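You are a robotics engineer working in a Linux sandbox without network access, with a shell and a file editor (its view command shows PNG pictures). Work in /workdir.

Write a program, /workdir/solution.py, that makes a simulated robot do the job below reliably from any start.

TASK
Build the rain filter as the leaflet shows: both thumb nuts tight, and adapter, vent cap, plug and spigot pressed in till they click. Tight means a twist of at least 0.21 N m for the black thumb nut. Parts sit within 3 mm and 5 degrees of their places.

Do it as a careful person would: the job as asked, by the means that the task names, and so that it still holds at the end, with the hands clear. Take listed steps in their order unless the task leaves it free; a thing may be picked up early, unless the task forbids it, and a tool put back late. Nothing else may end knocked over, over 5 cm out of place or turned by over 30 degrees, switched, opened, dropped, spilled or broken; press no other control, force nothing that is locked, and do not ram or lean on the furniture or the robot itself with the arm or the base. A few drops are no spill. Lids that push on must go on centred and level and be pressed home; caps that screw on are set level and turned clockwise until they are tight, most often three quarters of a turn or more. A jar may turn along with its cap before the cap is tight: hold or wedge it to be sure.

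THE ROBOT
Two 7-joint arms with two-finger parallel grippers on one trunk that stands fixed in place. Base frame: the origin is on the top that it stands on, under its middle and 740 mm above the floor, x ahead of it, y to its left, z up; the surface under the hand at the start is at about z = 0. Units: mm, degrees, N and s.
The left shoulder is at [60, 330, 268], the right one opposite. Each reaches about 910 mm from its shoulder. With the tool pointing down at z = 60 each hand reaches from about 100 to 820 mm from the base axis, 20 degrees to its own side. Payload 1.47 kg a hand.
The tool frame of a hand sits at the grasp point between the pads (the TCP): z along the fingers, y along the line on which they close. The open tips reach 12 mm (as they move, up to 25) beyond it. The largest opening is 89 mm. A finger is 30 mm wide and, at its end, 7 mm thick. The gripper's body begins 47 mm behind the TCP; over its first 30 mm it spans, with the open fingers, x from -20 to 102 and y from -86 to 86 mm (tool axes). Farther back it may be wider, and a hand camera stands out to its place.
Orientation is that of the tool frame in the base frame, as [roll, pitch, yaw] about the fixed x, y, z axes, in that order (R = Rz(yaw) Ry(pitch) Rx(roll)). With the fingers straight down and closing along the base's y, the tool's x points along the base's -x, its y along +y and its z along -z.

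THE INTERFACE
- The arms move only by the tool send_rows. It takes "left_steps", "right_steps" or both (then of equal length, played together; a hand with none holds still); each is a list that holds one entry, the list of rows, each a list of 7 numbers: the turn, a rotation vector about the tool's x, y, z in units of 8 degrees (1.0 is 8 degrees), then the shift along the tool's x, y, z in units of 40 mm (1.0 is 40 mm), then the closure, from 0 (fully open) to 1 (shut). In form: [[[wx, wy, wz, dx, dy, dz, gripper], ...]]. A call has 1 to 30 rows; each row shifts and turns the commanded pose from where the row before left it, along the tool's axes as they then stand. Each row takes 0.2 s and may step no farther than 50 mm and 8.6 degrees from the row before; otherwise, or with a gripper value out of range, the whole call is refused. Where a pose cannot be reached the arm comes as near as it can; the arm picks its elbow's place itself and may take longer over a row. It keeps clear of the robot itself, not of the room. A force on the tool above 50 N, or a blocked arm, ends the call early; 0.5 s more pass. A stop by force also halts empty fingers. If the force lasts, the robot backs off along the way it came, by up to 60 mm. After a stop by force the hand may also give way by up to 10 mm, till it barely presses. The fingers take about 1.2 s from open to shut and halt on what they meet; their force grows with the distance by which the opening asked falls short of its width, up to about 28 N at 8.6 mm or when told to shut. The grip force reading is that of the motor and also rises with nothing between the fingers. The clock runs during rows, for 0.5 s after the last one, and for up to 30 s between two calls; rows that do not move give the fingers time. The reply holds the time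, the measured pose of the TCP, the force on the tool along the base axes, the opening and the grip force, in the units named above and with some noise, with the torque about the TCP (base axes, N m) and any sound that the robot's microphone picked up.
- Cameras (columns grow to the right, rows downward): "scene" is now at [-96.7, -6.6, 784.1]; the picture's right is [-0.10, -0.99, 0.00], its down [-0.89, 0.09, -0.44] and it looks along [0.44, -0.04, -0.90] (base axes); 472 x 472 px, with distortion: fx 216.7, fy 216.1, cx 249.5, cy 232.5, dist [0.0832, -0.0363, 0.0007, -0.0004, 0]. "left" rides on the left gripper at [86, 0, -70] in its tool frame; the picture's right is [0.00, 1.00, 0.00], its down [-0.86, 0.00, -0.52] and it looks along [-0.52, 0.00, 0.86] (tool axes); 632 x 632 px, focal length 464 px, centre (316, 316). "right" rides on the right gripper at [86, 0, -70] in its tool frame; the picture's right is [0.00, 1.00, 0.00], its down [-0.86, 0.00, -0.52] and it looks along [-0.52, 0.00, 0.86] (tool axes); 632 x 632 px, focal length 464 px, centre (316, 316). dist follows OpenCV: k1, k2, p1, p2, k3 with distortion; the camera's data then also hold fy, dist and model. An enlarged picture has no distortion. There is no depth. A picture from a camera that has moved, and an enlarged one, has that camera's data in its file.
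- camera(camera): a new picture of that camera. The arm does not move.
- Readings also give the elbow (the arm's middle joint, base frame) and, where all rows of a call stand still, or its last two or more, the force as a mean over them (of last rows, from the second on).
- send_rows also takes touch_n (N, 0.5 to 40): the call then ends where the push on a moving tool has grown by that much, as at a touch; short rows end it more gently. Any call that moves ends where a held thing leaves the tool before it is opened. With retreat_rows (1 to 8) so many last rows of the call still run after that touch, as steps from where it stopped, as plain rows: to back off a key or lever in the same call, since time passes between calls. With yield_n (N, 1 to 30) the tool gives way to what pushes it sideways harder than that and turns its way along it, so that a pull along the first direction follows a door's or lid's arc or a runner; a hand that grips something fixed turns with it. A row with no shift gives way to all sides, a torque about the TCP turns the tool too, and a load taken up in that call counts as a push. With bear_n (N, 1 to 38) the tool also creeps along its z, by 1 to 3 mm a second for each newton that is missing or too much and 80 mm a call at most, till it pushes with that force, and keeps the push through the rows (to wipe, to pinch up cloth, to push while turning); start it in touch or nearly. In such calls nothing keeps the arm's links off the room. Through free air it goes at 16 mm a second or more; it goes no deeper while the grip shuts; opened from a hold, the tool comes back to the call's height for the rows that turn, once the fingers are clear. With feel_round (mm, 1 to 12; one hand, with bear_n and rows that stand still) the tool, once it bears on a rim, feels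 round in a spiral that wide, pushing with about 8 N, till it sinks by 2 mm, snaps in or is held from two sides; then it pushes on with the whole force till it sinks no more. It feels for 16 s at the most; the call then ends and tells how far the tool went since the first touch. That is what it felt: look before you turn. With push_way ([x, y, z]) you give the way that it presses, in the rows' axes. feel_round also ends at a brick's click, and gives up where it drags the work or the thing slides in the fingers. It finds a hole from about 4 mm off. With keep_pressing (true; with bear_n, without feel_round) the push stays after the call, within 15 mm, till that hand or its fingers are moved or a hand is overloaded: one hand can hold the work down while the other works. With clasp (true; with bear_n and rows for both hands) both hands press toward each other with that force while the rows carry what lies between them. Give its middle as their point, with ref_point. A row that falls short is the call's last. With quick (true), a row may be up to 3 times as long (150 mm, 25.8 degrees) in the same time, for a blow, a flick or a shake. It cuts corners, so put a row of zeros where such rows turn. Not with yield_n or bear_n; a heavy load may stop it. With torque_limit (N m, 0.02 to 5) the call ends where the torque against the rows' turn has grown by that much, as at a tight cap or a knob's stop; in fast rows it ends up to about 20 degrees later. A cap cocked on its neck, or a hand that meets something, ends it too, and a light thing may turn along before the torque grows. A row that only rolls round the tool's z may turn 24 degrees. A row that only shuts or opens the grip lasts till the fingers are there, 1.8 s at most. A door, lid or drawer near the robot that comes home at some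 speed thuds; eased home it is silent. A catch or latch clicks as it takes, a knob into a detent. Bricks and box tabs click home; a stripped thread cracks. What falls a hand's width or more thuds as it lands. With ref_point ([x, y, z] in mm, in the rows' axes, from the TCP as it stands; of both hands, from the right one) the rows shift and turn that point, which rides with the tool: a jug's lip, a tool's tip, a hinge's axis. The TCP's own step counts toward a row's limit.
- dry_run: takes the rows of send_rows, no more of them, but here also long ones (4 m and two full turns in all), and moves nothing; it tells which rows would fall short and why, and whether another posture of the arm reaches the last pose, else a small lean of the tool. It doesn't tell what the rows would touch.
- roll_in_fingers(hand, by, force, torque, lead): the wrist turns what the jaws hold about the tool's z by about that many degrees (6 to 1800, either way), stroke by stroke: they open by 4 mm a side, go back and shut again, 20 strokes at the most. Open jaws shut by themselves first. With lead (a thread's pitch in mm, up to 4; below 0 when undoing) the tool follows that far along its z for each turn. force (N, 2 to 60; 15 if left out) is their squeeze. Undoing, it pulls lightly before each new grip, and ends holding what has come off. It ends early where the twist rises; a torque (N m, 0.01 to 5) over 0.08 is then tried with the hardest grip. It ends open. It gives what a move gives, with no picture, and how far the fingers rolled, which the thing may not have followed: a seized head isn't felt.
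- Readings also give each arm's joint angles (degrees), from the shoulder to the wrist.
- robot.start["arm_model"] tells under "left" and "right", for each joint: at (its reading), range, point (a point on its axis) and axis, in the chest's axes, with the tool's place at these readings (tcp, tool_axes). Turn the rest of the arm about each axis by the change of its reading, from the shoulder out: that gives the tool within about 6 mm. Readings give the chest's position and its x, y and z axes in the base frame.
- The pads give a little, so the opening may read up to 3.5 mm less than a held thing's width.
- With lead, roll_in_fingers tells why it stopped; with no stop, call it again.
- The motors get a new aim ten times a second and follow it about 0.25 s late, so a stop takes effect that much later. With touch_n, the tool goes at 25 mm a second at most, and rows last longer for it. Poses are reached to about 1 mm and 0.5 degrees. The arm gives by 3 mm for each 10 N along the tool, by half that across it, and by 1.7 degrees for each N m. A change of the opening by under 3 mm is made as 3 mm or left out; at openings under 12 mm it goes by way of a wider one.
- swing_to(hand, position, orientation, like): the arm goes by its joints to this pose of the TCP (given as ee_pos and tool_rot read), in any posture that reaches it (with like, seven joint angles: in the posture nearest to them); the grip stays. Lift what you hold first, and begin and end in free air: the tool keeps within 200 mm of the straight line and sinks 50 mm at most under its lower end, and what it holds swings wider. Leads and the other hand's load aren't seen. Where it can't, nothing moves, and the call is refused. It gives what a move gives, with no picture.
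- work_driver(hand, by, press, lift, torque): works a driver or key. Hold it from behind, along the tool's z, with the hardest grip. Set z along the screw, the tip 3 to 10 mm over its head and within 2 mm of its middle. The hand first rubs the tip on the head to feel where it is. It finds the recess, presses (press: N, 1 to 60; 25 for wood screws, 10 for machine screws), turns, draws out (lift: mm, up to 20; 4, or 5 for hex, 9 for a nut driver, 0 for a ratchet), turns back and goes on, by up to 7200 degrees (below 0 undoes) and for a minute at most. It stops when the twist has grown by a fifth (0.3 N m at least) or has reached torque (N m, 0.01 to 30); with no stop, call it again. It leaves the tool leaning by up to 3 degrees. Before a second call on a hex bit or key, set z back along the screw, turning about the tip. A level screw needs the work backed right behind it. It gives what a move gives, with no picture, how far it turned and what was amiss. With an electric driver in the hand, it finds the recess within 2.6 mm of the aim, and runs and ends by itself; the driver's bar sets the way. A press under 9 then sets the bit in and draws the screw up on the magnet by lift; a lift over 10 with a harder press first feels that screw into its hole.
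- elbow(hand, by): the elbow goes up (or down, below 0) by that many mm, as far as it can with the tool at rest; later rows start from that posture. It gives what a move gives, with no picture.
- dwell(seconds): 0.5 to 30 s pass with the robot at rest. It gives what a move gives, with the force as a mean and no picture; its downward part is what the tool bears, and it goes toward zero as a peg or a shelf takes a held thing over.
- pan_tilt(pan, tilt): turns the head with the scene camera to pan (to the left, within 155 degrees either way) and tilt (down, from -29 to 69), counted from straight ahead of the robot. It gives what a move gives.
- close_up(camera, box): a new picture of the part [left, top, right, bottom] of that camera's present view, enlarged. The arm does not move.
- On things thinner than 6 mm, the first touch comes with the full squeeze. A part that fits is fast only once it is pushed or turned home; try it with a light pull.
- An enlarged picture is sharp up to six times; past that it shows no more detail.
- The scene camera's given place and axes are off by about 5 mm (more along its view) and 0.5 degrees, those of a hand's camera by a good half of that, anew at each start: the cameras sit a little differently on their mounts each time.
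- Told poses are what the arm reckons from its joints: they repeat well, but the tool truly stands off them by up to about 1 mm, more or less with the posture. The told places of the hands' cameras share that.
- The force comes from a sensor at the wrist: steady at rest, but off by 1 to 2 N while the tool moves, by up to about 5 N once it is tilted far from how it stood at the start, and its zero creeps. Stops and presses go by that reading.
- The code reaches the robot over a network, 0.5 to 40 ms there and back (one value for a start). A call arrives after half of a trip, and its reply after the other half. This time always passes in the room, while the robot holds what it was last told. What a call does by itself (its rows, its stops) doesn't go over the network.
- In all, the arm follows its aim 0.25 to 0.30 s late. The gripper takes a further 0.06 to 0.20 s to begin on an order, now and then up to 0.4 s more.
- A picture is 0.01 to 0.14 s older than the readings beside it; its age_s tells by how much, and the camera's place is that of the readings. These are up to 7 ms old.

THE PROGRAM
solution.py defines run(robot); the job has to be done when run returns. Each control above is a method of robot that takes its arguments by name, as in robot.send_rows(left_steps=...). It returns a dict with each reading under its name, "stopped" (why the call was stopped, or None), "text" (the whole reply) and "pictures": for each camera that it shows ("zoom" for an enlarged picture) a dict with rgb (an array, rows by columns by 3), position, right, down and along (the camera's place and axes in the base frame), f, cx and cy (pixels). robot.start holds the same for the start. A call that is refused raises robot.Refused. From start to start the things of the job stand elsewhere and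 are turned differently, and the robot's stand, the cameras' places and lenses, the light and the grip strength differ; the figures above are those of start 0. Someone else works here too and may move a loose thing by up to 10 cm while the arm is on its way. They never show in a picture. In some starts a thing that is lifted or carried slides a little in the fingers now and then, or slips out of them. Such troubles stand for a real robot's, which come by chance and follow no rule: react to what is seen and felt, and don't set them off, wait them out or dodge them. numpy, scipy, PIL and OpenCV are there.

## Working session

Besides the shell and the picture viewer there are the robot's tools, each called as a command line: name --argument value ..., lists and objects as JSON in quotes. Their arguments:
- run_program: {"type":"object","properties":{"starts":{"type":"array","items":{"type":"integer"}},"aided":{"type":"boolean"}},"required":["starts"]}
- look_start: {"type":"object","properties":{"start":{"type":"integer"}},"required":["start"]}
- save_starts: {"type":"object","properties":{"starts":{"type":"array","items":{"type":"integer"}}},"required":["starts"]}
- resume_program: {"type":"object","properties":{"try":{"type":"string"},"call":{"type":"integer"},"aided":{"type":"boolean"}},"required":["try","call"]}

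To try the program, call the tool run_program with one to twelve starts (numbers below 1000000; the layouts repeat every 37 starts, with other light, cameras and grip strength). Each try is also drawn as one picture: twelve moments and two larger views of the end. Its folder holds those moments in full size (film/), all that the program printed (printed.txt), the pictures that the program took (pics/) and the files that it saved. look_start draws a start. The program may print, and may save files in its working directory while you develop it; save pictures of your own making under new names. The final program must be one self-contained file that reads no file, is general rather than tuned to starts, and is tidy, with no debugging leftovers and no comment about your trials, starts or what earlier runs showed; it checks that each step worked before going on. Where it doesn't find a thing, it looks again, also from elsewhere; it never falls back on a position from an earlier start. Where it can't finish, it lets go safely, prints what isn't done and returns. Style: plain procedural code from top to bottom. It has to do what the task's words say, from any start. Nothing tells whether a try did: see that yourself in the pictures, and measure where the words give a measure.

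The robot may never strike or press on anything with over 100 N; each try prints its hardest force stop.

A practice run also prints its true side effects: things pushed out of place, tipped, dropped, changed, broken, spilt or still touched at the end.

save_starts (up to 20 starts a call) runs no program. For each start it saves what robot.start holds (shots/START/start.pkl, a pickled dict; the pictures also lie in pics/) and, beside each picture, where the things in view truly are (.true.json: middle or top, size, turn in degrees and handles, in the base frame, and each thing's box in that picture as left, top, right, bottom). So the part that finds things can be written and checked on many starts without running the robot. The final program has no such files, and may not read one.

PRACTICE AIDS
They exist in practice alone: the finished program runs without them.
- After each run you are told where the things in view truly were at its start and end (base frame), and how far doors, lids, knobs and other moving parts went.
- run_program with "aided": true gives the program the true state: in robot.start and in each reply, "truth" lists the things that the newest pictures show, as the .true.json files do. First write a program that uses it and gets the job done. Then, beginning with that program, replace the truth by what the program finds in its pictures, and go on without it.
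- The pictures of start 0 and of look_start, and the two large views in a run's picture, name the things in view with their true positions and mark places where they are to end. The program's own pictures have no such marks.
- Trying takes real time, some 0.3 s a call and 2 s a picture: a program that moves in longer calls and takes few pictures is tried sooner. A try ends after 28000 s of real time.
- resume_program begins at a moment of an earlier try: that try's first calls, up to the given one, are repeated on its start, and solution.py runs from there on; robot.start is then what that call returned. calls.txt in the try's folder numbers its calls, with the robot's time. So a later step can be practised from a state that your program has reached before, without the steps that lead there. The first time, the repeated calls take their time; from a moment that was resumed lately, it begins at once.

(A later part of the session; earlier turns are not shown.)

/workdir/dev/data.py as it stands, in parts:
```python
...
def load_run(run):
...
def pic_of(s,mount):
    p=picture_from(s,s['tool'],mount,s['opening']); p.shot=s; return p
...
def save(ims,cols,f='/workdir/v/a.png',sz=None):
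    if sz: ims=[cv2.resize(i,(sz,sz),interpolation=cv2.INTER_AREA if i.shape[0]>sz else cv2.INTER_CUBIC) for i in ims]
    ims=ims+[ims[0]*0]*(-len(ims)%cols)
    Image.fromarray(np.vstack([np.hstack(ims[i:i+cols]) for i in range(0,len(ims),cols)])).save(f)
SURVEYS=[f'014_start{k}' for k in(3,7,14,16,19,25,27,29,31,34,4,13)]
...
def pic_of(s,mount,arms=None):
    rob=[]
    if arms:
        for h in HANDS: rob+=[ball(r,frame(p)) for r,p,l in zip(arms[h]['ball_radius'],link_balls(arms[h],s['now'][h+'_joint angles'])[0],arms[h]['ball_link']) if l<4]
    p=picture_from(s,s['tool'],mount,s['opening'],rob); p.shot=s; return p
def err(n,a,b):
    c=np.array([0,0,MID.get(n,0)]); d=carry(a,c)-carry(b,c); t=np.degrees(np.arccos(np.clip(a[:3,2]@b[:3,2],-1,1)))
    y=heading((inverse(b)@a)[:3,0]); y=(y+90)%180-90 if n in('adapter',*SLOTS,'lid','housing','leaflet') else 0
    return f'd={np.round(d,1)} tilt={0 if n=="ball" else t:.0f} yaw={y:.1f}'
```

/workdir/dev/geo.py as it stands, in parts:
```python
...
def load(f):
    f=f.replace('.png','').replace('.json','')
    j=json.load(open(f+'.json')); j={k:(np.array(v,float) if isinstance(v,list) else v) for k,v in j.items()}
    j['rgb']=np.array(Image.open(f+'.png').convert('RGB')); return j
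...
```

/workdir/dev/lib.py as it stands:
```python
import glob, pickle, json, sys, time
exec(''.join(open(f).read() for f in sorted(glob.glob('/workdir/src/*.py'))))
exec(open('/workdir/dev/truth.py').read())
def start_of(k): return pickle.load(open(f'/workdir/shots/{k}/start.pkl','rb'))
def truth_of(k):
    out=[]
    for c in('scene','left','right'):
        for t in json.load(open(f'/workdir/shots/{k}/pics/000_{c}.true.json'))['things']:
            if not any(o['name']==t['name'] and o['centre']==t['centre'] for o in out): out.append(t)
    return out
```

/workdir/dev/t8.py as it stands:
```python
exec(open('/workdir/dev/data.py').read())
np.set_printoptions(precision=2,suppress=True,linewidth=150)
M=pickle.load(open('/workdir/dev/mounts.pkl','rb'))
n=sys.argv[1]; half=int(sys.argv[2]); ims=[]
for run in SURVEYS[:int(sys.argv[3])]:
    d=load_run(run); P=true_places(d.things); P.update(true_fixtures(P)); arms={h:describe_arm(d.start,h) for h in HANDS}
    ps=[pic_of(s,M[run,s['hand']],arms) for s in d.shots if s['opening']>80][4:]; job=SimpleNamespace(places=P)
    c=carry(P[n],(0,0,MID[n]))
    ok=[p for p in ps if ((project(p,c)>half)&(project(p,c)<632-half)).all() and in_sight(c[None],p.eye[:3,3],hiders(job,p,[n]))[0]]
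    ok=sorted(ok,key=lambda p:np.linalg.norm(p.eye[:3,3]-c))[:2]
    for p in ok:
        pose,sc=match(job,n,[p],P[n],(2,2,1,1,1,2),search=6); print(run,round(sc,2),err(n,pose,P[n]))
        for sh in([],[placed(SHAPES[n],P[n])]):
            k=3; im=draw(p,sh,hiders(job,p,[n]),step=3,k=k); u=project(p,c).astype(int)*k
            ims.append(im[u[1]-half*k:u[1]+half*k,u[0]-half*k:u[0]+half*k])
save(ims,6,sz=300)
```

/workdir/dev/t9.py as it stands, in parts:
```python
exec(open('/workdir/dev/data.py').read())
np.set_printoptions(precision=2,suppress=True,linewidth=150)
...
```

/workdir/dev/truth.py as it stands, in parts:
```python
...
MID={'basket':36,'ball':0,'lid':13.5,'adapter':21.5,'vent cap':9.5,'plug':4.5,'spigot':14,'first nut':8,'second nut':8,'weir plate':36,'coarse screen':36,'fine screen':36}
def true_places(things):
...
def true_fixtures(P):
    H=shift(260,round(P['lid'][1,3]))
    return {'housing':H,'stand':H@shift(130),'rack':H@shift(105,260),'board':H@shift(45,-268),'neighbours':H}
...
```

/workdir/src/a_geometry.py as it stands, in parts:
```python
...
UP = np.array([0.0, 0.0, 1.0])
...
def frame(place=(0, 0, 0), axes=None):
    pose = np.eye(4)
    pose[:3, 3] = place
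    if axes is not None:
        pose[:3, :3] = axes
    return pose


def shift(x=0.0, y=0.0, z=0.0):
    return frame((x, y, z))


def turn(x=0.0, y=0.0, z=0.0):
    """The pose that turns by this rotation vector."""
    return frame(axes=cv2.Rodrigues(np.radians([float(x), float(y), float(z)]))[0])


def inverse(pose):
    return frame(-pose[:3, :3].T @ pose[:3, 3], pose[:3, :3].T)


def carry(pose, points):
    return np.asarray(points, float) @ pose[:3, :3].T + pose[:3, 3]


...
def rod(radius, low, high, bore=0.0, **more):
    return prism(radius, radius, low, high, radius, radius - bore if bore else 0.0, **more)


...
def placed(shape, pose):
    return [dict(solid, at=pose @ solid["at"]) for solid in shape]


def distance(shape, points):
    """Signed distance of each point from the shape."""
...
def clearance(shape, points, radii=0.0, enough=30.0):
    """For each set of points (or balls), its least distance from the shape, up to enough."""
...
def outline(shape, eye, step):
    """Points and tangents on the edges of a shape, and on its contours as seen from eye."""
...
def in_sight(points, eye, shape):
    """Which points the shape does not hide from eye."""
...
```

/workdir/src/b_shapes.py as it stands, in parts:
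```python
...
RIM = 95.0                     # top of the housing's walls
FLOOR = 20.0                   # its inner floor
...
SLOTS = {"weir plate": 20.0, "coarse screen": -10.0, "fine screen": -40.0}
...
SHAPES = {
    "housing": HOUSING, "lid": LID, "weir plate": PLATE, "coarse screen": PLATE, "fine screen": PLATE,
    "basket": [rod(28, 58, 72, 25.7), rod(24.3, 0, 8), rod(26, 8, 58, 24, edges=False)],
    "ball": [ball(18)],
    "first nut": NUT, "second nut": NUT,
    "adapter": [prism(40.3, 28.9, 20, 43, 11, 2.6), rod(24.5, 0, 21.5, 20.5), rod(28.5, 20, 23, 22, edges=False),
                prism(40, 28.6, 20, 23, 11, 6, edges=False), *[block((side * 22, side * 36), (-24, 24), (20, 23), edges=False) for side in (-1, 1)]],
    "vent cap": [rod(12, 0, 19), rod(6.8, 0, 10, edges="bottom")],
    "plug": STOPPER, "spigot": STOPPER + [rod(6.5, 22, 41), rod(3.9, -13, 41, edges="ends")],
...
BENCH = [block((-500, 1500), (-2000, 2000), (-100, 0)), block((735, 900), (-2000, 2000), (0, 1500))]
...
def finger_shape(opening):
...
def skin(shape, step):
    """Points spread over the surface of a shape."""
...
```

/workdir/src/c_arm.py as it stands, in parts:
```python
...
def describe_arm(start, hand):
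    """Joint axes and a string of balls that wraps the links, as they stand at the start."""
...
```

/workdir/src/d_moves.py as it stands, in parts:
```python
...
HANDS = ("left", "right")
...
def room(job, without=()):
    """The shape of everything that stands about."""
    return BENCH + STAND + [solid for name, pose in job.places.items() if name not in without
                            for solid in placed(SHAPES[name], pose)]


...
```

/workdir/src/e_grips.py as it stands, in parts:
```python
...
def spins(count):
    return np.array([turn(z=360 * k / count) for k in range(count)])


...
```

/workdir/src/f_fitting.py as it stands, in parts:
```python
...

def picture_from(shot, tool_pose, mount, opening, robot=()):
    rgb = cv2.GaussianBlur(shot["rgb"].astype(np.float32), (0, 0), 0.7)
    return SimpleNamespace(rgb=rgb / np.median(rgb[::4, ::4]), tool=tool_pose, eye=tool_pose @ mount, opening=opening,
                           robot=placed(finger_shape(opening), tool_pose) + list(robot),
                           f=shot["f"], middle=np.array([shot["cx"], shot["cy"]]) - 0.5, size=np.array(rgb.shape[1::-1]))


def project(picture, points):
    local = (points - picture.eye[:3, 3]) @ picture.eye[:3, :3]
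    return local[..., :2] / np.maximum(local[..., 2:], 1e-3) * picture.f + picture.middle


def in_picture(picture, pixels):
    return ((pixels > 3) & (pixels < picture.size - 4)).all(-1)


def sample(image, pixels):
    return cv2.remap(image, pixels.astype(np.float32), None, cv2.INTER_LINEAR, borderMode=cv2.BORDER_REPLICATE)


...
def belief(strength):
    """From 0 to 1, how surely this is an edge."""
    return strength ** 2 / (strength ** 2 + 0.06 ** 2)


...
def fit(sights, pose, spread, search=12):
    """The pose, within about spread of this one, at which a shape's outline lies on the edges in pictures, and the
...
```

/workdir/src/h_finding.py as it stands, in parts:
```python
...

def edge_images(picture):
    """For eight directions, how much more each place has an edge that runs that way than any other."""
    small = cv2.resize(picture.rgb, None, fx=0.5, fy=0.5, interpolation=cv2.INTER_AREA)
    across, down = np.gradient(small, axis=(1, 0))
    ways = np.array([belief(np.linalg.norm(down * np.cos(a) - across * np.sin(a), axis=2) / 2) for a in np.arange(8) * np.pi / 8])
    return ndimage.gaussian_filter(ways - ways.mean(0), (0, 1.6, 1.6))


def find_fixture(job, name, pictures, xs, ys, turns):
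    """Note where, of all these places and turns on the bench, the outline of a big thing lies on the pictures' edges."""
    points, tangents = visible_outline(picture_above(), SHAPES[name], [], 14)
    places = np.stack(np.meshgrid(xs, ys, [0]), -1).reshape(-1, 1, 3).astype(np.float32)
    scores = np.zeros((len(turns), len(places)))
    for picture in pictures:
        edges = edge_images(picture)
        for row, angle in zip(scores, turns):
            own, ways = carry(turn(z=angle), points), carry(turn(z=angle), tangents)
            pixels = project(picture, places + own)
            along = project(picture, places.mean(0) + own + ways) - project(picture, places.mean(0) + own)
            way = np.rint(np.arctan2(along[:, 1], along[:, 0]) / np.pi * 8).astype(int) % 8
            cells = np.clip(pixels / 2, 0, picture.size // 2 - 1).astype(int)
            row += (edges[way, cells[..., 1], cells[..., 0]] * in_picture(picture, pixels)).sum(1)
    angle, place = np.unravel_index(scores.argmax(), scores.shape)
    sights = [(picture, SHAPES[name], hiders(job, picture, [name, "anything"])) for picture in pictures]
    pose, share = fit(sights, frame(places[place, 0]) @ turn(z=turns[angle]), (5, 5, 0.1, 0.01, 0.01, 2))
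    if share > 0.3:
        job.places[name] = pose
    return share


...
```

View /workdir/v/a.png

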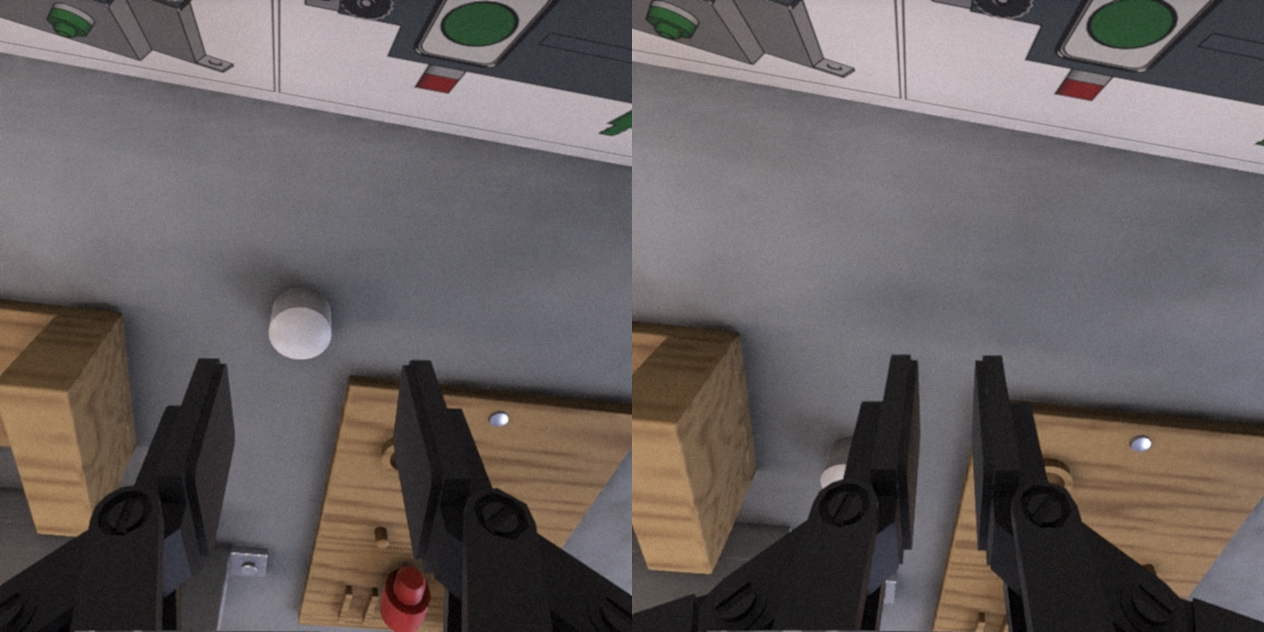

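```bash
cd /workdir; export OMP_NUM_THREADS=1
python3 - <<'E'
import re
p='/workdir/src/b_shapes.py'; s=open(p).read()
s=s.replace('"vent cap": [rod(12, 0, 19), rod(6.8, 0, 10, edges="bottom")],','"vent cap": [rod(12, 0, 16.3), rod(6.8, 0, 10, edges="bottom"), rod(5, 16, 18.6, edges=False)],')
open(p,'w').write(s)
p='/workdir/src/f_fitting.py'; s=open(p).read()
s=s.replace('''def picture_from(shot, tool_pose, mount, opening, robot=()):''','''def picture_from(shot, eye, robot):
    """A picture with its brightness evened out, the camera's pose and the shape of the robot's parts that may be in it."""''')
s=s.replace('''    return SimpleNamespace(rgb=rgb / np.median(rgb[::4, ::4]), tool=tool_pose, eye=tool_pose @ mount, opening=opening,
                           robot=placed(finger_shape(opening), tool_pose) + list(robot),
                           f=shot["f"], middle''','''    return SimpleNamespace(rgb=rgb / np.median(rgb[::4, ::4]), eye=eye, robot=robot, f=shot["f"],
                           middle''')
s+='''

def edge_images(picture):
    """For eight directions, how much more each place has an edge that runs that way than any other; at half size."""
    small = cv2.resize(picture.rgb, None, fx=0.5, fy=0.5, interpolation=cv2.INTER_AREA)
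    across, down = np.gradient(small, axis=(1, 0))
    ways = np.array([belief(np.linalg.norm(down * float(np.cos(a)) - across * float(np.sin(a)), axis=2) / 2)
                     for a in np.arange(8) * np.pi / 8])
    blur = max(1.3, 1.2 * picture.f / picture.eye[2, 3])
    return [cv2.GaussianBlur(way, (0, 0), blur) * blur for way in ways - ways.mean(0)]


def sweep(pictures, shape, poses, xs, ys, step, from_above=False):
    """Each pose shifted over the bench to where most of the shape's outline lies on edges, with a score for it."""
    offsets = np.stack(np.meshgrid(xs, ys, [0]), -1).reshape(-1, 1, 3)
    scores = np.zeros((len(poses), len(offsets)))
    for picture in pictures:
        edges = np.array(edge_images(picture))
        for row, pose in zip(scores, poses):
            solids, eye = placed(shape, pose), pose[:3, 3] + 900 * UP if from_above else picture.eye[:3, 3]
            points, tangents = outline(solids, eye, step)
            seen = in_sight(points, eye, solids)
            along = (project(picture, points + tangents) - project(picture, points))[seen]
            way = np.rint(np.arctan2(along[:, 1], along[:, 0]) / np.pi * 8).astype(int) % 8
            pixels = project(picture, offsets + points[seen])
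            cells = np.clip(pixels / 2, 0, picture.size // 2 - 1).astype(int)
            row += (edges[way, cells[..., 1], cells[..., 0]] * in_picture(picture, pixels)).mean(1)
    return [(frame(offsets[row.argmax(), 0]) @ pose, row.max()) for row, pose in zip(scores, poses)]
'''
open(p,'w').write(s)
E
cat > src/g_finding.py <<'E'


# ---------------------------------------------------------------- finding things in pictures

NUTS = ("first nut", "second nut")
FIXTURES = {"stand": shift(130), "rack": shift(105, 260), "board": shift(45, -268), "neighbours": shift()}
STORES = {"lid": [FIXTURES["stand"] @ shift(z=50) @ spin for spin in spins(2)],
          **{name: [FIXTURES["rack"] @ shift(0, y, 8) for y in (-42, 0, 42)] for name in SLOTS}}
FLOORS = (0.0, 8.0, FLOOR, 50.0, RIM + 5)
# Red over green, green over blue and the range of brightness against the bench, all as logarithms.
GREEN, BLACK, WHITE = (-0.5, 0.45, -3, 3), (0, -0.03, -3, -0.3), (0.02, 0, -0.1, 3)
COLOURS = {"ball": (0.71, 0.78, -3, 3), "basket": GREEN, "lid": (-0.04, -0.06, -3, 0.3),
           "coarse screen": (0.25, 0.95, -3, 3), "fine screen": (-0.35, -0.45, -3, 3), "weir plate": BLACK,
           "plug": (0.96, 0.08, -3, 3), "spigot": GREEN, "adapter": WHITE, "vent cap": WHITE,
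           "first nut": BLACK, "second nut": BLACK}
SKINS = {name: skin(SHAPES[name], 8 if name == "lid" else 4) for name in COLOURS}
MIDDLES = {name: (points.min(0) + points.max(0)) / 2 for name, points in SKINS.items()}
SURE, LIKELY = 0.45, 0.27


def resting(name, tipped, count, span=360):
    """A part on the bench at the origin, tipped in one way and turned in several."""
    points = carry(tipped, SKINS[name])
    low, high = points.min(0), points.max(0)
    return [turn(z=span * k / count) @ shift(*-(low + high)[:2] / 2, -low[2]) @ tipped for k in range(count)]


UPRIGHT, UPSIDE_DOWN, LYING = turn(), turn(x=180), turn(y=90)
REST_WAYS = {"basket": [(UPRIGHT, 1), (turn(y=87), 24), (UPSIDE_DOWN, 1)], "ball": [(UPRIGHT, 1)], "lid": [(UPRIGHT, 60)],
             "adapter": [(UPRIGHT, 15, 180), (UPSIDE_DOWN, 15, 180), (turn(x=78), 24), (turn(y=52), 24)],
             "vent cap": [(UPRIGHT, 1), (turn(y=30), 8), (LYING, 12), (UPSIDE_DOWN, 1)],
             "plug": [(LYING, 18), (UPSIDE_DOWN, 1)], "spigot": [(LYING, 24), (UPRIGHT, 1)],
             **{name: [(UPRIGHT, 1), (UPSIDE_DOWN, 1), (LYING, 12)] for name in NUTS},
             **{name: [(turn(x=90), 30)] for name in SLOTS}}
RESTS = {name: [resting(name, *way) for way in ways] for name, ways in REST_WAYS.items()}


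def likeness(rgb, name):
    """From 0 to 1, how well these colours suit a part."""
    red, blue, darkest, brightest = COLOURS[name]
    logs = np.log(rgb + 0.08)
    tone = logs.mean(-1)
    off = np.hypot(logs[..., 0] - logs[..., 1] - red, logs[..., 1] - logs[..., 2] - blue) / (0.16 + 0.27 * np.hypot(red, blue))
    return np.exp(-off ** 2 / 2 - off ** 4 / 6) * np.clip(np.minimum(tone - darkest, brightest - tone) / 0.7 + 0.5, 0, 1)


def hiders(job, picture, name):
    """The shape of all that may hide a thing in a picture."""
    return picture.robot + room(job, without=[name, "neighbours", "anything"])[len(BENCH):]


def shown(job, picture, name, points):
    """Which of these points near a thing the picture shows."""
    return in_picture(picture, project(picture, points)) & in_sight(points, picture.eye[:3, 3], hiders(job, picture, name))


def match(job, name, pictures, pose, spread, search=12, axes=None):
    """Fit a part near a pose, with the spread along the base's or the given axes; give the pose and, from 0 to 1,
    how well its edges and colour agree with the pictures."""
    middle = frame(carry(pose, MIDDLES[name]), axes)
    own = inverse(middle) @ pose
    sights = [(picture, placed(SHAPES[name], own), hiders(job, picture, name)) for picture in pictures]
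    middle, share = fit(sights, middle, spread, search)
    pose, colours = middle @ own, []
    for picture, shape, others in sights:
        points = carry(pose, SKINS[name])
        points = points[in_picture(picture, project(picture, points))]
        points = points[in_sight(points, picture.eye[:3, 3], placed(shape, middle) + others)]
        colours += list(likeness(sample(picture.rgb, project(picture, points)[None])[0], name)) if len(points) else []
    return pose, share * np.sqrt(np.mean(colours)) if len(colours) > 10 else 0.0


def match_resting(job, name, pictures, pose):
    """Fit a part as it rests there, or tilted or raised if that agrees clearly better."""
    level = match(job, name, pictures, pose, (3, 3, 0.4, 0.4, 0.4, 6))
    loose = match(job, name, pictures, pose, (3, 3, 3, 8, 8, 8))
    loose = match(job, name, pictures, loose[0], (2, 2, 2, 8, 8, 8), search=6)
    return level if level[1] > loose[1] - 0.06 else loose


def likely_spots(job, name, pictures):
    """Places on the bench or on things where a patch of the part's colour and size shows, the likeliest first."""
    size = np.ptp(carry(RESTS[name][0][0], SKINS[name]), axis=0)
    blobs, spots, height = [], [], size[2] * 0.6
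    for picture in pictures:
        like, pixels = likeness(picture.rgb[::2, ::2], name), np.sqrt(size[0] * size[1]) * picture.f / picture.eye[2, 3] / 2
        blob = cv2.GaussianBlur(like, (0, 0), pixels * 0.3) - cv2.GaussianBlur(like, (0, 0), pixels * 0.65)
        rows, columns = np.nonzero((blob == ndimage.maximum_filter(blob, 7)) & (blob > 0.02))
        best = np.argsort(-blob[rows, columns])[:25]
        rays = np.c_[(2 * np.c_[columns, rows][best] - picture.middle) / picture.f, np.ones(len(best))] @ picture.eye[:3, :3].T
        spots += [picture.eye[:3, 3] + rays * (floor + height - picture.eye[2, 3]) / rays[:, 2:] for floor in FLOORS]
        blobs.append(blob)
    spots, about = np.vstack(spots), room(job, without=[name, "neighbours"])
    spots = spots[(spots[:, 0] > -60) & (distance(about, spots) > 5) & (distance(about, spots - (height + 1) * UP) < 0)]
    if not len(spots):
        return []
    seen = np.array([shown(job, picture, name, spots) for picture in pictures])
    values = np.array([sample(blob, project(picture, spots)[None] / 2)[0] for picture, blob in zip(pictures, blobs)]) * seen
    chosen = []
    for k in np.argsort(-values.sum(0) / (seen.sum(0) + 0.7)):
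        if seen[:, k].any() and all(np.linalg.norm((spots[k] - spots[j]) * (1, 1, 3)) > 20 for j in chosen):
            chosen.append(k)
    return [spots[k] - height * UP for k in chosen[:6]]


def best_pictures(job, name, pictures, pose):
    """The three nearest pictures that show much of a part at this pose."""
    points = carry(pose, SKINS[name][::7])
    points = points[points[:, 2] >= np.median(points[:, 2])]
    good = [picture for picture in pictures if shown(job, picture, name, points).mean() > 0.4]
    return sorted(good, key=lambda picture: np.linalg.norm(picture.eye[:3, 3] - pose[:3, 3]))[:3]


def guesses(job, name, pictures):
    """Groups of poses that a part may have, the likeliest first, each with what it loses for being unusual."""
    if name in STORES:
        yield [job.places["housing"] @ pose for pose in STORES[name]], 0.0
    spots = likely_spots(job, name, pictures)
    steps = np.linspace(-0.4, 0.4, 29) * np.ptp(SKINS[name], axis=0).max().clip(max=100)
    for rank, rests in enumerate(RESTS[name]):
        for spot in spots:
            showing = best_pictures(job, name, pictures, frame(spot) @ rests[0])
            swept = sweep(showing, SHAPES[name], [frame(spot) @ rest for rest in rests], steps, steps, 4)
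            yield [pose for pose, score in sorted(swept, key=lambda found: -found[1])[:3]], 0.05 * bool(rank)


def find_part(job, name, pictures, enough=LIKELY):
    """Note where the pictures show a part resting; tell whether they do."""
    about, best, place = room(job, without=[name, "neighbours"]), enough, None
    for poses, loss in guesses(job, name, pictures):
        for pose in poses:
            showing = best_pictures(job, name, pictures, pose)
            pose, score = match_resting(job, name, showing, pose) if showing else (pose, 0.0)
            misses = sum(np.linalg.norm(miss - pose[:3, 3]) < 12 for miss in job.misses[name])
            score -= loss + 0.12 * misses + 0.05 * (len(showing) < min(2, len(pictures)))
            if score > best and -4 < clearance(about, carry(pose, SKINS[name])) < 6:
                best, place = score, pose
        if best > SURE:
            break
    job.score = best
    if place is not None:
        job.places[name] = place
    return place is not None


def find_fixture(job, name, pictures, middle, reach, turns):
    """Note where, within reach of a place, the outline of a big thing lies on the pictures' edges; tell whether it does."""
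    swept = sweep(pictures, SHAPES[name], [middle @ turn(z=angle) for angle in turns],
                  *(np.arange(-far, far + 1, 6) for far in reach), 14, from_above=True)
    sights = [(picture, SHAPES[name], hiders(job, picture, name)) for picture in pictures]
    pose, share = fit(sights, max(swept, key=lambda found: found[1])[0], (5, 5, 0.1, 0.01, 0.01, 2))
    job.score = share
    if share > 0.3:
        job.places[name] = pose
    return share > 0.3
E
git rm -q --cached src/h_finding.py 2>/dev/null; mv src/h_finding.py dev/old_finding.py; mv src/g_looking.py src/h_looking.py
python3 - <<'E'
p='/workdir/dev/data.py'; s=open(p).read()
s=s.replace("p=picture_from(s,s['tool'],mount,s['opening'],rob); p.shot=s; return p","p=picture_from(s,s['tool']@mount,placed(finger_shape(s['opening']),s['tool'])+rob); p.shot=s; p.tool=s['tool']; p.opening=s['opening']; return p")
open(p,'w').write(s)
E
cat > dev/t7.py <<'E'
exec(open('/workdir/dev/data.py').read())
np.set_printoptions(precision=1,suppress=True,linewidth=150)
M=pickle.load(open('/workdir/dev/mounts.pkl','rb'))
for run in SURVEYS[int(sys.argv[1])::int(sys.argv[2])]:
    d=load_run(run); P=true_places(d.things); P.update(true_fixtures(P)); arms={h:describe_arm(d.start,h) for h in HANDS}
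    ps=[pic_of(s,M[run,s['hand']],arms) for s in d.shots if s['opening']>80]; job=SimpleNamespace(places={},misses={n:[] for n in COLOURS})
    t=time.time(); find_fixture(job,'housing',ps[:4],shift(290),(100,600),range(-20,21,4)); H=job.places['housing']
    out=[f"{run} housing {job.score:.2f} {err('housing',H,P['housing'])} {time.time()-t:.1f}"]
    job.places.update({n:H@p for n,p in FIXTURES.items()})
    t=time.time(); find_fixture(job,'leaflet',ps[:4],H@shift(260),(100,200),range(-15,16,3)); out.append(f"  leaflet {job.score:.2f} {err('leaflet',job.places['leaflet'],P['leaflet'])} {time.time()-t:.1f}")
    sc=[]
    for n in COLOURS:
        t=time.time(); find_part(job,n,ps[4:])
        T=P[n] if 'nut' not in n or n not in job.places else min((P['first nut'],P['second nut']),key=lambda q:np.linalg.norm(q[:3,3]-job.places[n][:3,3]))
        sc.append(f'{n[:4]} {job.score:.2f}/{time.time()-t:.0f}s')
        if n not in job.places or np.linalg.norm(carry(job.places[n],(0,0,MID[n]))-carry(T,(0,0,MID[n])))>2.5 or (n!='ball' and job.places[n][:3,2]@T[:3,2]<.995):
            out.append(f'  {n:10s} {job.score:.2f} '+(err(n,job.places[n],T)+f' axis {job.places[n][:3,2]*10} true {T[:3,2]*10}' if n in job.places else f'NONE {T[:3,3]}'))
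    print('\n'.join(out)+'\n   '+' '.join(sc),flush=True)
E
(python3 dev/t7.py 0 2 > v/o0.txt 2>&1 &) ; timeout 550 python3 dev/t7.py 1 2 > v/o1.txt 2>&1; sleep 15; cat v/o0.txt v/o1.txt
```

```text
014_start3 housing 0.82 d=[0.  0.8 0. ] tilt=0 yaw=0.1 4.6
  leaflet 0.87 d=[ 2.1  1.2 -0. ] tilt=0 yaw=-0.3 0.9
  spigot     0.49 d=[-0.7 -1.3  2.9] tilt=0 yaw=0.0 axis [-10.   -0.1  -0.1] true [-10.  -0.   0.]
  adapter    0.27 NONE [ 13. 120.   0.]
  vent cap   0.63 d=[-0.8 -0.9  1.2] tilt=28 yaw=0.0 axis [-0.2 -3.9  9.2] true [-4.  -0.8  9.1]
  second nut 0.27 NONE [  31. -163.    0.]
   ball 0.70/1s bask 0.46/1s lid 0.66/1s coar 0.58/1s fine 0.36/1s weir 0.28/1s plug 0.59/1s spig 0.49/1s adap 0.27/62s vent 0.63/1s firs 0.71/1s seco 0.27/8s
014_start14 housing 0.67 d=[ 0.1  0.9 -0. ] tilt=0 yaw=0.0 4.9
  leaflet 0.71 d=[ 2.1 -1.  -0. ] tilt=0 yaw=0.3 0.9
  plug       0.46 d=[-0.4 -0.9 -4.6] tilt=1 yaw=0.0 axis [-8.5 -5.2  0.1] true [-8.6 -5.2  0. ]
  spigot     0.44 d=[-0.9 -0.6 -5.3] tilt=0 yaw=0.0 axis [-10.  -1.  -0.] true [-10.   -0.9   0. ]
  adapter    0.27 NONE [480.   3.   0.]
   ball 0.60/1s bask 0.52/1s lid 0.63/1s coar 0.68/1s fine 0.52/1s weir 0.31/1s plug 0.46/1s spig 0.44/11s adap 0.27/64s vent 0.55/1s firs 0.54/1s seco 0.66/1s
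014_start19 housing 0.79 d=[-0.3 -0.2  0. ] tilt=0 yaw=0.0 5.0
  leaflet 0.81 d=[ 1.7  1.6 -0. ] tilt=0 yaw=0.1 1.0
  weir plate 0.33 d=[-0.2 42.7 -0.1] tilt=0 yaw=0.1 axis [-0.  -0.1 10. ] true [ 0.  0. 10.]
  adapter    0.28 d=[178.6  54.5   8.6] tilt=74 yaw=-29.7 axis [0.1 9.6 2.8] true [ 0.  0. 10.]
  vent cap   0.64 d=[-0.5 -0.3 -1.1] tilt=32 yaw=0.0 axis [-2.9 -1.5  9.4] true [ 2.6 -2.5  9.3]
  second nut 0.53 d=[ 1.4 -0.  -2.5] tilt=1 yaw=0.0 axis [-0.1  0.1 10. ] true [ 0.  0. 10.]
   ball 0.67/1s bask 0.49/1s lid 0.64/1s coar 0.60/1s fine 0.34/1s weir 0.33/1s plug 0.56/1s spig 0.49/1s adap 0.28/53s vent 0.64/1s firs 0.55/1s seco 0.53/1s
014_start27 housing 0.81 d=[-0.1 -0.5  0. ] tilt=0 yaw=-0.0 5.0
  leaflet 0.74 d=[ 1.4  0.1 -0. ] tilt=0 yaw=0.0 1.0
  weir plate 0.29 d=[-0.2 41.9 -0.1] tilt=0 yaw=0.1 axis [ 0.  -0.1 10. ] true [ 0.  0. 10.]
  adapter    0.29 d=[227.3  71.8  12.8] tilt=62 yaw=-51.8 axis [-0.1  8.9  4.7] true [ 0.  0. 10.]
  vent cap   0.44 d=[ 1.3 -0.5 -2.8] tilt=98 yaw=0.0 axis [-1.2 -0.7  9.9] true [6.2 7.9 0. ]
   ball 0.64/1s bask 0.45/1s lid 0.63/1s coar 0.57/1s fine 0.37/1s weir 0.29/1s plug 0.54/2s spig 0.43/10s adap 0.29/44s vent 0.44/13s firs 0.54/1s seco 0.39/9s
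014_start31 housing 0.70 d=[ 0.1 -0.2  0. ] tilt=0 yaw=0.1 4.9
  leaflet 0.92 d=[ 1.7 -0.1  0. ] tilt=0 yaw=0.5 0.9
  weir plate 0.36 d=[-0.4 42.4 -0.1] tilt=0 yaw=0.2 axis [ 0.  -0.1 10. ] true [ 0.  0. 10.]
  adapter    0.27 NONE [218. 266.   0.]
  vent cap   0.42 d=[-350.2  603.8    1.9] tilt=98 yaw=0.0 axis [ 9.2  3.7 -1.4] true [ 0.  0. 10.]
  first nut  0.49 d=[ 0.4 -1.1 -1. ] tilt=9 yaw=0.0 axis [ 0. -0. 10.] true [ 1.1 -1.1  9.9]
   ball 0.63/1s bask 0.59/1s lid 0.71/1s coar 0.68/1s fine 0.39/1s weir 0.36/1s plug 0.64/1s spig 0.56/1s adap 0.27/73s vent 0.42/21s firs 0.49/1s seco 0.71/1s
014_start4 housing 0.55 d=[1.3 0.1 0. ] tilt=0 yaw=-0.3 5.8
  leaflet 0.71 d=[ 3.4 -1.1  0. ] tilt=0 yaw=-0.4 0.9
  ball       0.48 d=[-3.6 -0.4 -5.3] tilt=0 yaw=0.0 axis [ 0. -0. 10.] true [ 0.  0. 10.]
  weir plate 0.31 d=[0.3 4.2 0.7] tilt=9 yaw=-0.1 axis [-0.3 -1.6  9.9] true [ 0.  0. 10.]
  plug       0.54 d=[-2.3 -0.2 -1.4] tilt=0 yaw=0.0 axis [-9.2  3.9  0. ] true [-9.2  3.9  0. ]
  spigot     0.51 d=[-2.3 -0.3 -1.8] tilt=2 yaw=0.0 axis [-9.7 -2.5 -0.4] true [-9.7 -2.6  0. ]
  adapter    0.27 NONE [ 36. 151.   0.]
  vent cap   0.28 d=[-396.   237.9    3.5] tilt=74 yaw=0.0 axis [-7.8  5.6  2.7] true [ 0.  0. 10.]
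   ball 0.48/1s bask 0.47/1s lid 0.65/1s coar 0.44/1s fine 0.32/1s weir 0.31/1s plug 0.54/1s spig 0.51/2s adap 0.27/58s vent 0.28/12s firs 0.57/1s seco 0.59/1s
014_start7 housing 0.78 d=[-0.5 -0.8 -0. ] tilt=0 yaw=0.0 4.7
  leaflet 0.68 d=[ 1.4 -0.2  0. ] tilt=0 yaw=-0.2 0.9
  weir plate 0.32 d=[-0.4 41.8 -0.1] tilt=0 yaw=-0.1 axis [ 0. -0. 10.] true [ 0.  0. 10.]
  plug       0.53 d=[-0.3 -0.5 -0.1] tilt=179 yaw=0.0 axis [-9.9  1.5  0. ] true [ 9.9 -1.6  0. ]
  adapter    0.27 NONE [200. -15.   0.]
  vent cap   0.35 d=[  94.3 -621.4    6.5] tilt=33 yaw=0.0 axis [-4.2  3.4  8.4] true [ 0.  0. 10.]
   ball 0.67/1s bask 0.53/1s lid 0.63/1s coar 0.69/1s fine 0.37/1s weir 0.32/1s plug 0.53/1s spig 0.48/2s adap 0.27/59s vent 0.35/11s firs 0.62/1s seco 0.54/1s
014_start16 housing 0.84 d=[ 0.1 -0.3 -0. ] tilt=0 yaw=-0.1 5.4
  leaflet 0.89 d=[ 2.5 -1.7 -0. ] tilt=0 yaw=0.3 1.0
  weir plate 0.27 NONE [365. 700.   8.]
  adapter    0.27 NONE [247. 683.   0.]
  vent cap   0.33 d=[-51.8 611.8   2.3] tilt=90 yaw=0.0 axis [-4.5  8.9  0. ] true [ 0.  0. 10.]
   ball 0.55/1s bask 0.56/1s lid 0.52/1s coar 0.69/1s fine 0.32/1s weir 0.27/1s plug 0.70/1s spig 0.52/2s adap 0.27/59s vent 0.33/13s firs 0.65/1s seco 0.71/1s
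014_start25 housing 0.73 d=[ 0.8  1.2 -0. ] tilt=0 yaw=0.1 5.3
  leaflet 0.61 d=[ 2.5  1.1 -0. ] tilt=0 yaw=-0.2 1.0
  weir plate 0.27 NONE [ 365. -100.    8.]
  adapter    0.31 d=[218.9 147.8   7.3] tilt=73 yaw=-37.9 axis [-0.   9.5  3. ] true [ 0.  0. 10.]
   ball 0.69/1s bask 0.52/1s lid 0.64/1s coar 0.72/1s fine 0.37/1s weir 0.27/1s plug 0.63/1s spig 0.54/2s adap 0.31/61s vent 0.56/1s firs 0.63/1s seco 0.59/1s
014_start29 housing 0.77 d=[-0.6 -1.6 -0. ] tilt=0 yaw=-0.1 5.0
  leaflet 0.77 d=[ 0.9 -1.  -0. ] tilt=0 yaw=-0.2 0.9
  adapter    0.27 NONE [247. 300.   0.]
  vent cap   0.43 d=[107.8 716.    1.8] tilt=98 yaw=0.0 axis [ 9.2  3.7 -1.4] true [ 0.  0. 10.]
   ball 0.59/1s bask 0.44/13s lid 0.58/1s coar 0.60/1s fine 0.34/1s weir 0.29/1s plug 0.52/1s spig 0.47/4s adap 0.27/57s vent 0.43/14s firs 0.45/1s seco 0.49/1s
014_start34 housing 0.69 d=[ 1.5 -0.5 -0. ] tilt=0 yaw=0.1 4.6
  leaflet 0.64 d=[ 3.4 -0.4  0. ] tilt=0 yaw=0.4 0.9
  weir plate 0.35 d=[-0.3 42.8 -0. ] tilt=0 yaw=0.1 axis [-0.  0. 10.] true [ 0.  0. 10.]
  plug       0.54 d=[ 0.8 -0.7 -2.7] tilt=4 yaw=0.0 axis [-9.4  0.3  3.3] true [-9.4 -0.3  3.3]
  adapter    0.27 NONE [130. 703.   0.]
  vent cap   0.34 d=[106.2 529.7   3.3] tilt=94 yaw=0.0 axis [ -0.6 -10.   -0.8] true [ 0.  0. 10.]
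   ball 0.58/1s bask 0.46/1s lid 0.55/1s coar 0.62/1s fine 0.36/1s weir 0.35/1s plug 0.54/1s spig 0.58/2s adap 0.27/65s vent 0.34/19s firs 0.57/1s seco 0.50/1s
014_start13 housing 0.53 d=[0.  1.4 0. ] tilt=0 yaw=-0.1 4.7
  leaflet 0.69 d=[ 0.6 -0.3  0. ] tilt=0 yaw=0.3 1.0
  weir plate 0.27 NONE [365. 300.   8.]
  adapter    0.27 NONE [102. 188.   0.]
   ball 0.66/1s bask 0.52/1s lid 0.62/1s coar 0.49/1s fine 0.29/1s weir 0.27/1s plug 0.58/1s spig 0.54/2s adap 0.27/58s vent 0.66/1s firs 0.56/1s seco 0.51/1s
```

```bash
cd /workdir; export OMP_NUM_THREADS=1; sed -i 's/hiders(job,p,\[n\])/hiders(job,p,n)/g' dev/t8.py; python3 dev/t8.py "weir plate" 100 6
```

```text
014_start3 0.31 d=[-0.   1.2  0.2] tilt=1 yaw=-0.4
014_start3 0.34 d=[ 0.2 -0.2 -0.1] tilt=0 yaw=-0.1
014_start7 0.24 d=[-0.8 -0.1 -0. ] tilt=0 yaw=-0.5
014_start7 0.24 d=[ 0.2  0.3 -0.2] tilt=0 yaw=-0.2
014_start14 0.3 d=[-0.6 -0.3 -0.1] tilt=0 yaw=-0.4
014_start14 0.33 d=[ 0.4 -0.2 -0.2] tilt=0 yaw=-0.0
014_start16 0.22 d=[-0.4  1.2  0.1] tilt=0 yaw=-0.4
014_start16 0.27 d=[-0.8  1.7 -0. ] tilt=0 yaw=0.0
014_start19 0.2 d=[-0.5  0.5 -0. ] tilt=0 yaw=-0.4
014_start19 0.31 d=[-0.3  0.9 -0.1] tilt=0 yaw=0.1
014_start25 0.21 d=[-1.1  0.3 -0.2] tilt=0 yaw=-0.4
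014_start25 0.24 d=[-0.4 -0.2 -0. ] tilt=0 yaw=-0.0
```

View /workdir/v/a.png

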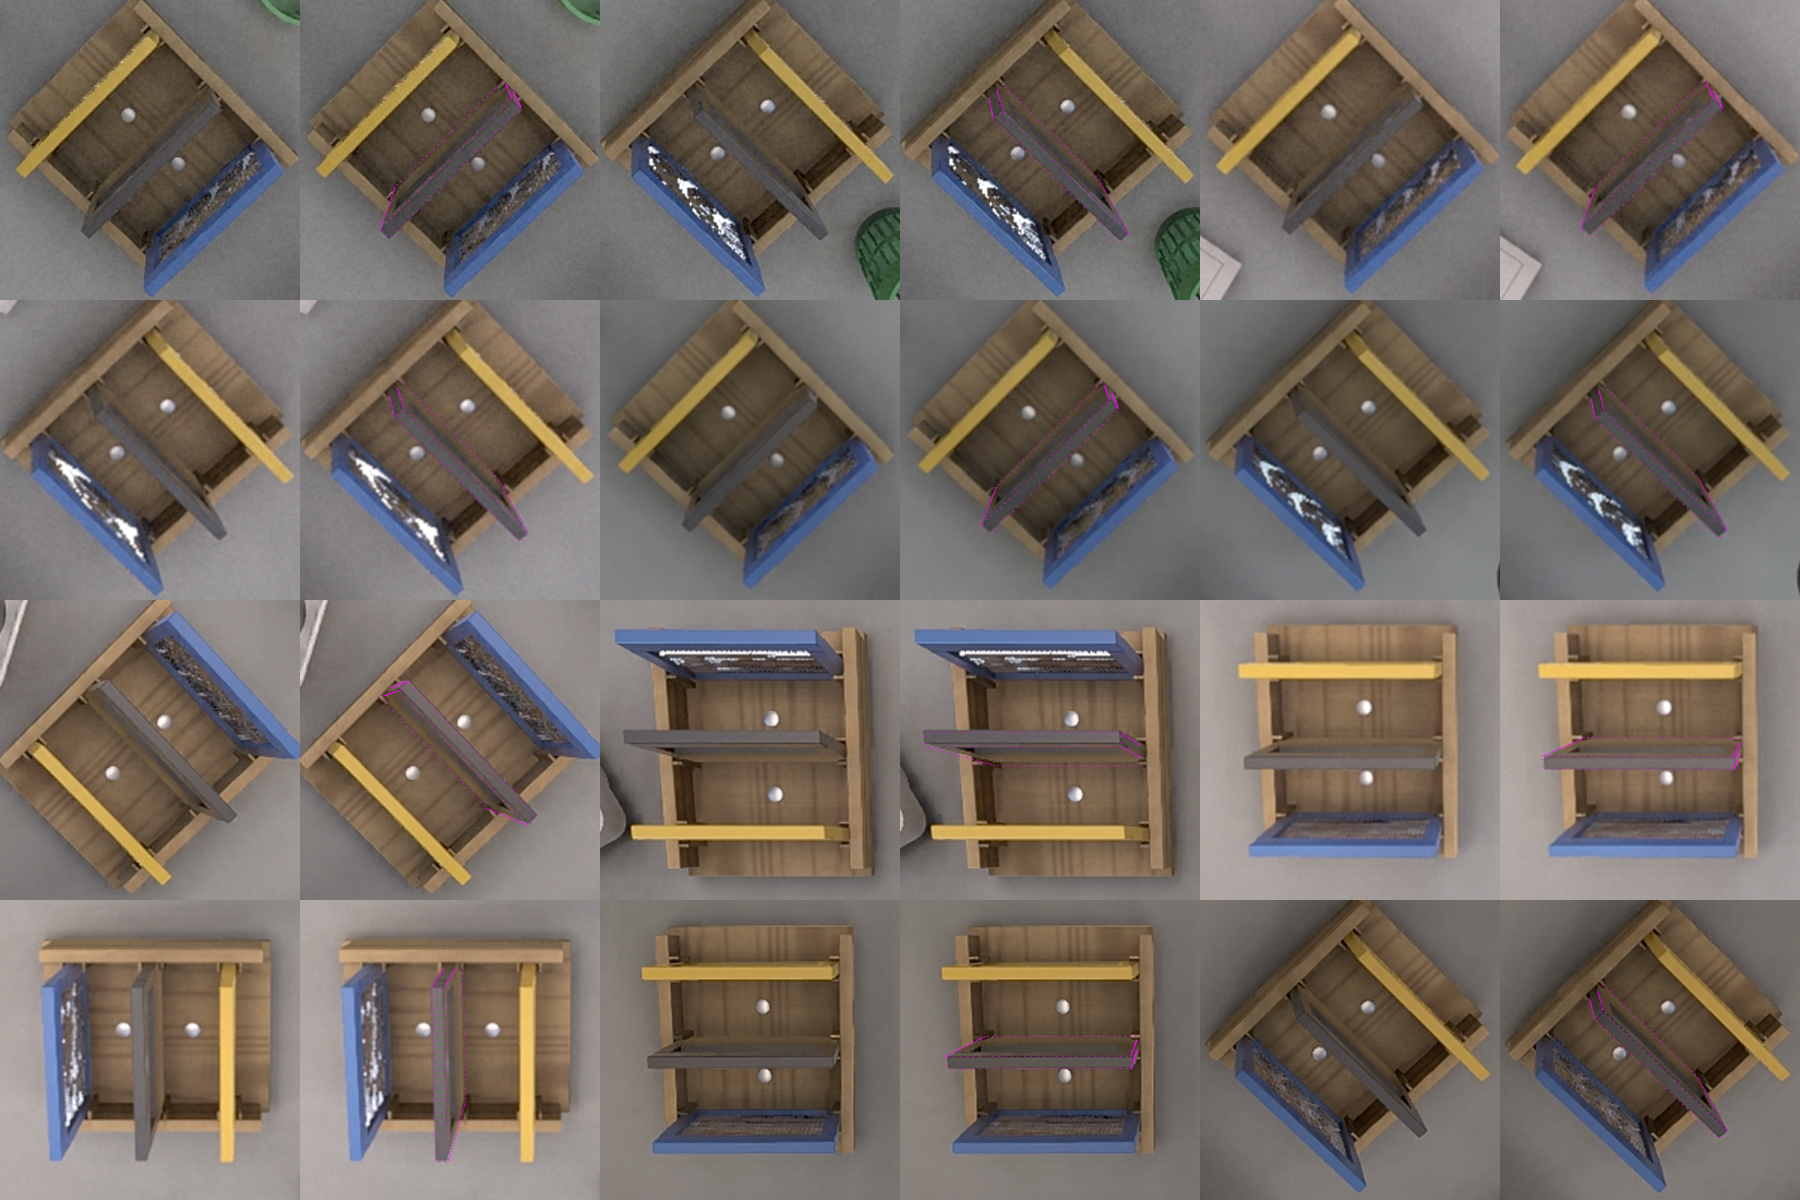

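```bash
cd /workdir; export OMP_NUM_THREADS=1; ls runs/010_start5/pics/*.png | sed 's/.*\///' | tr '\n' ' '; cat > dev/t10.py <<'E'
exec(open('/workdir/dev/data.py').read())
np.set_printoptions(precision=2,suppress=True,linewidth=150)
M=pickle.load(open('/workdir/dev/mounts.pkl','rb'))
# rectify plate faces
rows=[]
for n in SLOTS:
  ims=[]
  for run in SURVEYS[:12]:
    d=load_run(run); P=true_places(d.things); P.update(true_fixtures(P))
    for s in d.shots:
        if s['opening']<80: continue
        p=pic_of(s,M[run,s['hand']]); e=carry(inverse(P[n]),p.eye[:3,3]-0)
        X,Z=np.meshgrid(np.arange(-50,50,.33),np.arange(80,-8,-.33)); W=carry(P[n],np.stack([X,X*0+3*np.sign(e[1]),Z],-1)); u=project(p,W)
        if in_picture(p,u).all(): ims.append((abs(e[1])/np.linalg.norm(e)**2,sample(s['rgb'],u)))
  ims.sort(key=lambda a:-a[0]); rows+= [(255*(i[1]/255)**.7).astype(np.uint8) for i in ims[:5]]
save(rows,5)
E
python3 dev/t10.py
```

```text
000_left.png 000_right.png 000_scene.png 002_scene.png 004_scene.png 006_scene.png 016_right.png 027_right.png 035_right.png 040_right.png 054_left.png 065_left.png 070_left.png 075_left.png 081_left.png 087_left.png 095_left.png 100_left.png 105_left.png 113_left.png 121_left.png 126_left.png 130_left.png 140_left.png 148_left.png 153_left.png 157_left.png 167_left.png 170_left.png 175_left.png 180_left.png 190_left.png 198_left.png 200_left.png 216_left.png 227_right.png 236_right.png 244_right.png 246_right.png 262_right.png 267_right.png 276_right.png 283_right.png 291_right.png 294_right.png 299_right.png 308_right.png 314_right.png 322_right.png 325_right.png 336_left.png 345_left.png 354_left.png 361_left.png 364_left.png 369_left.png 378_left.png 385_left.png 392_left.png 395_left.png 
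```

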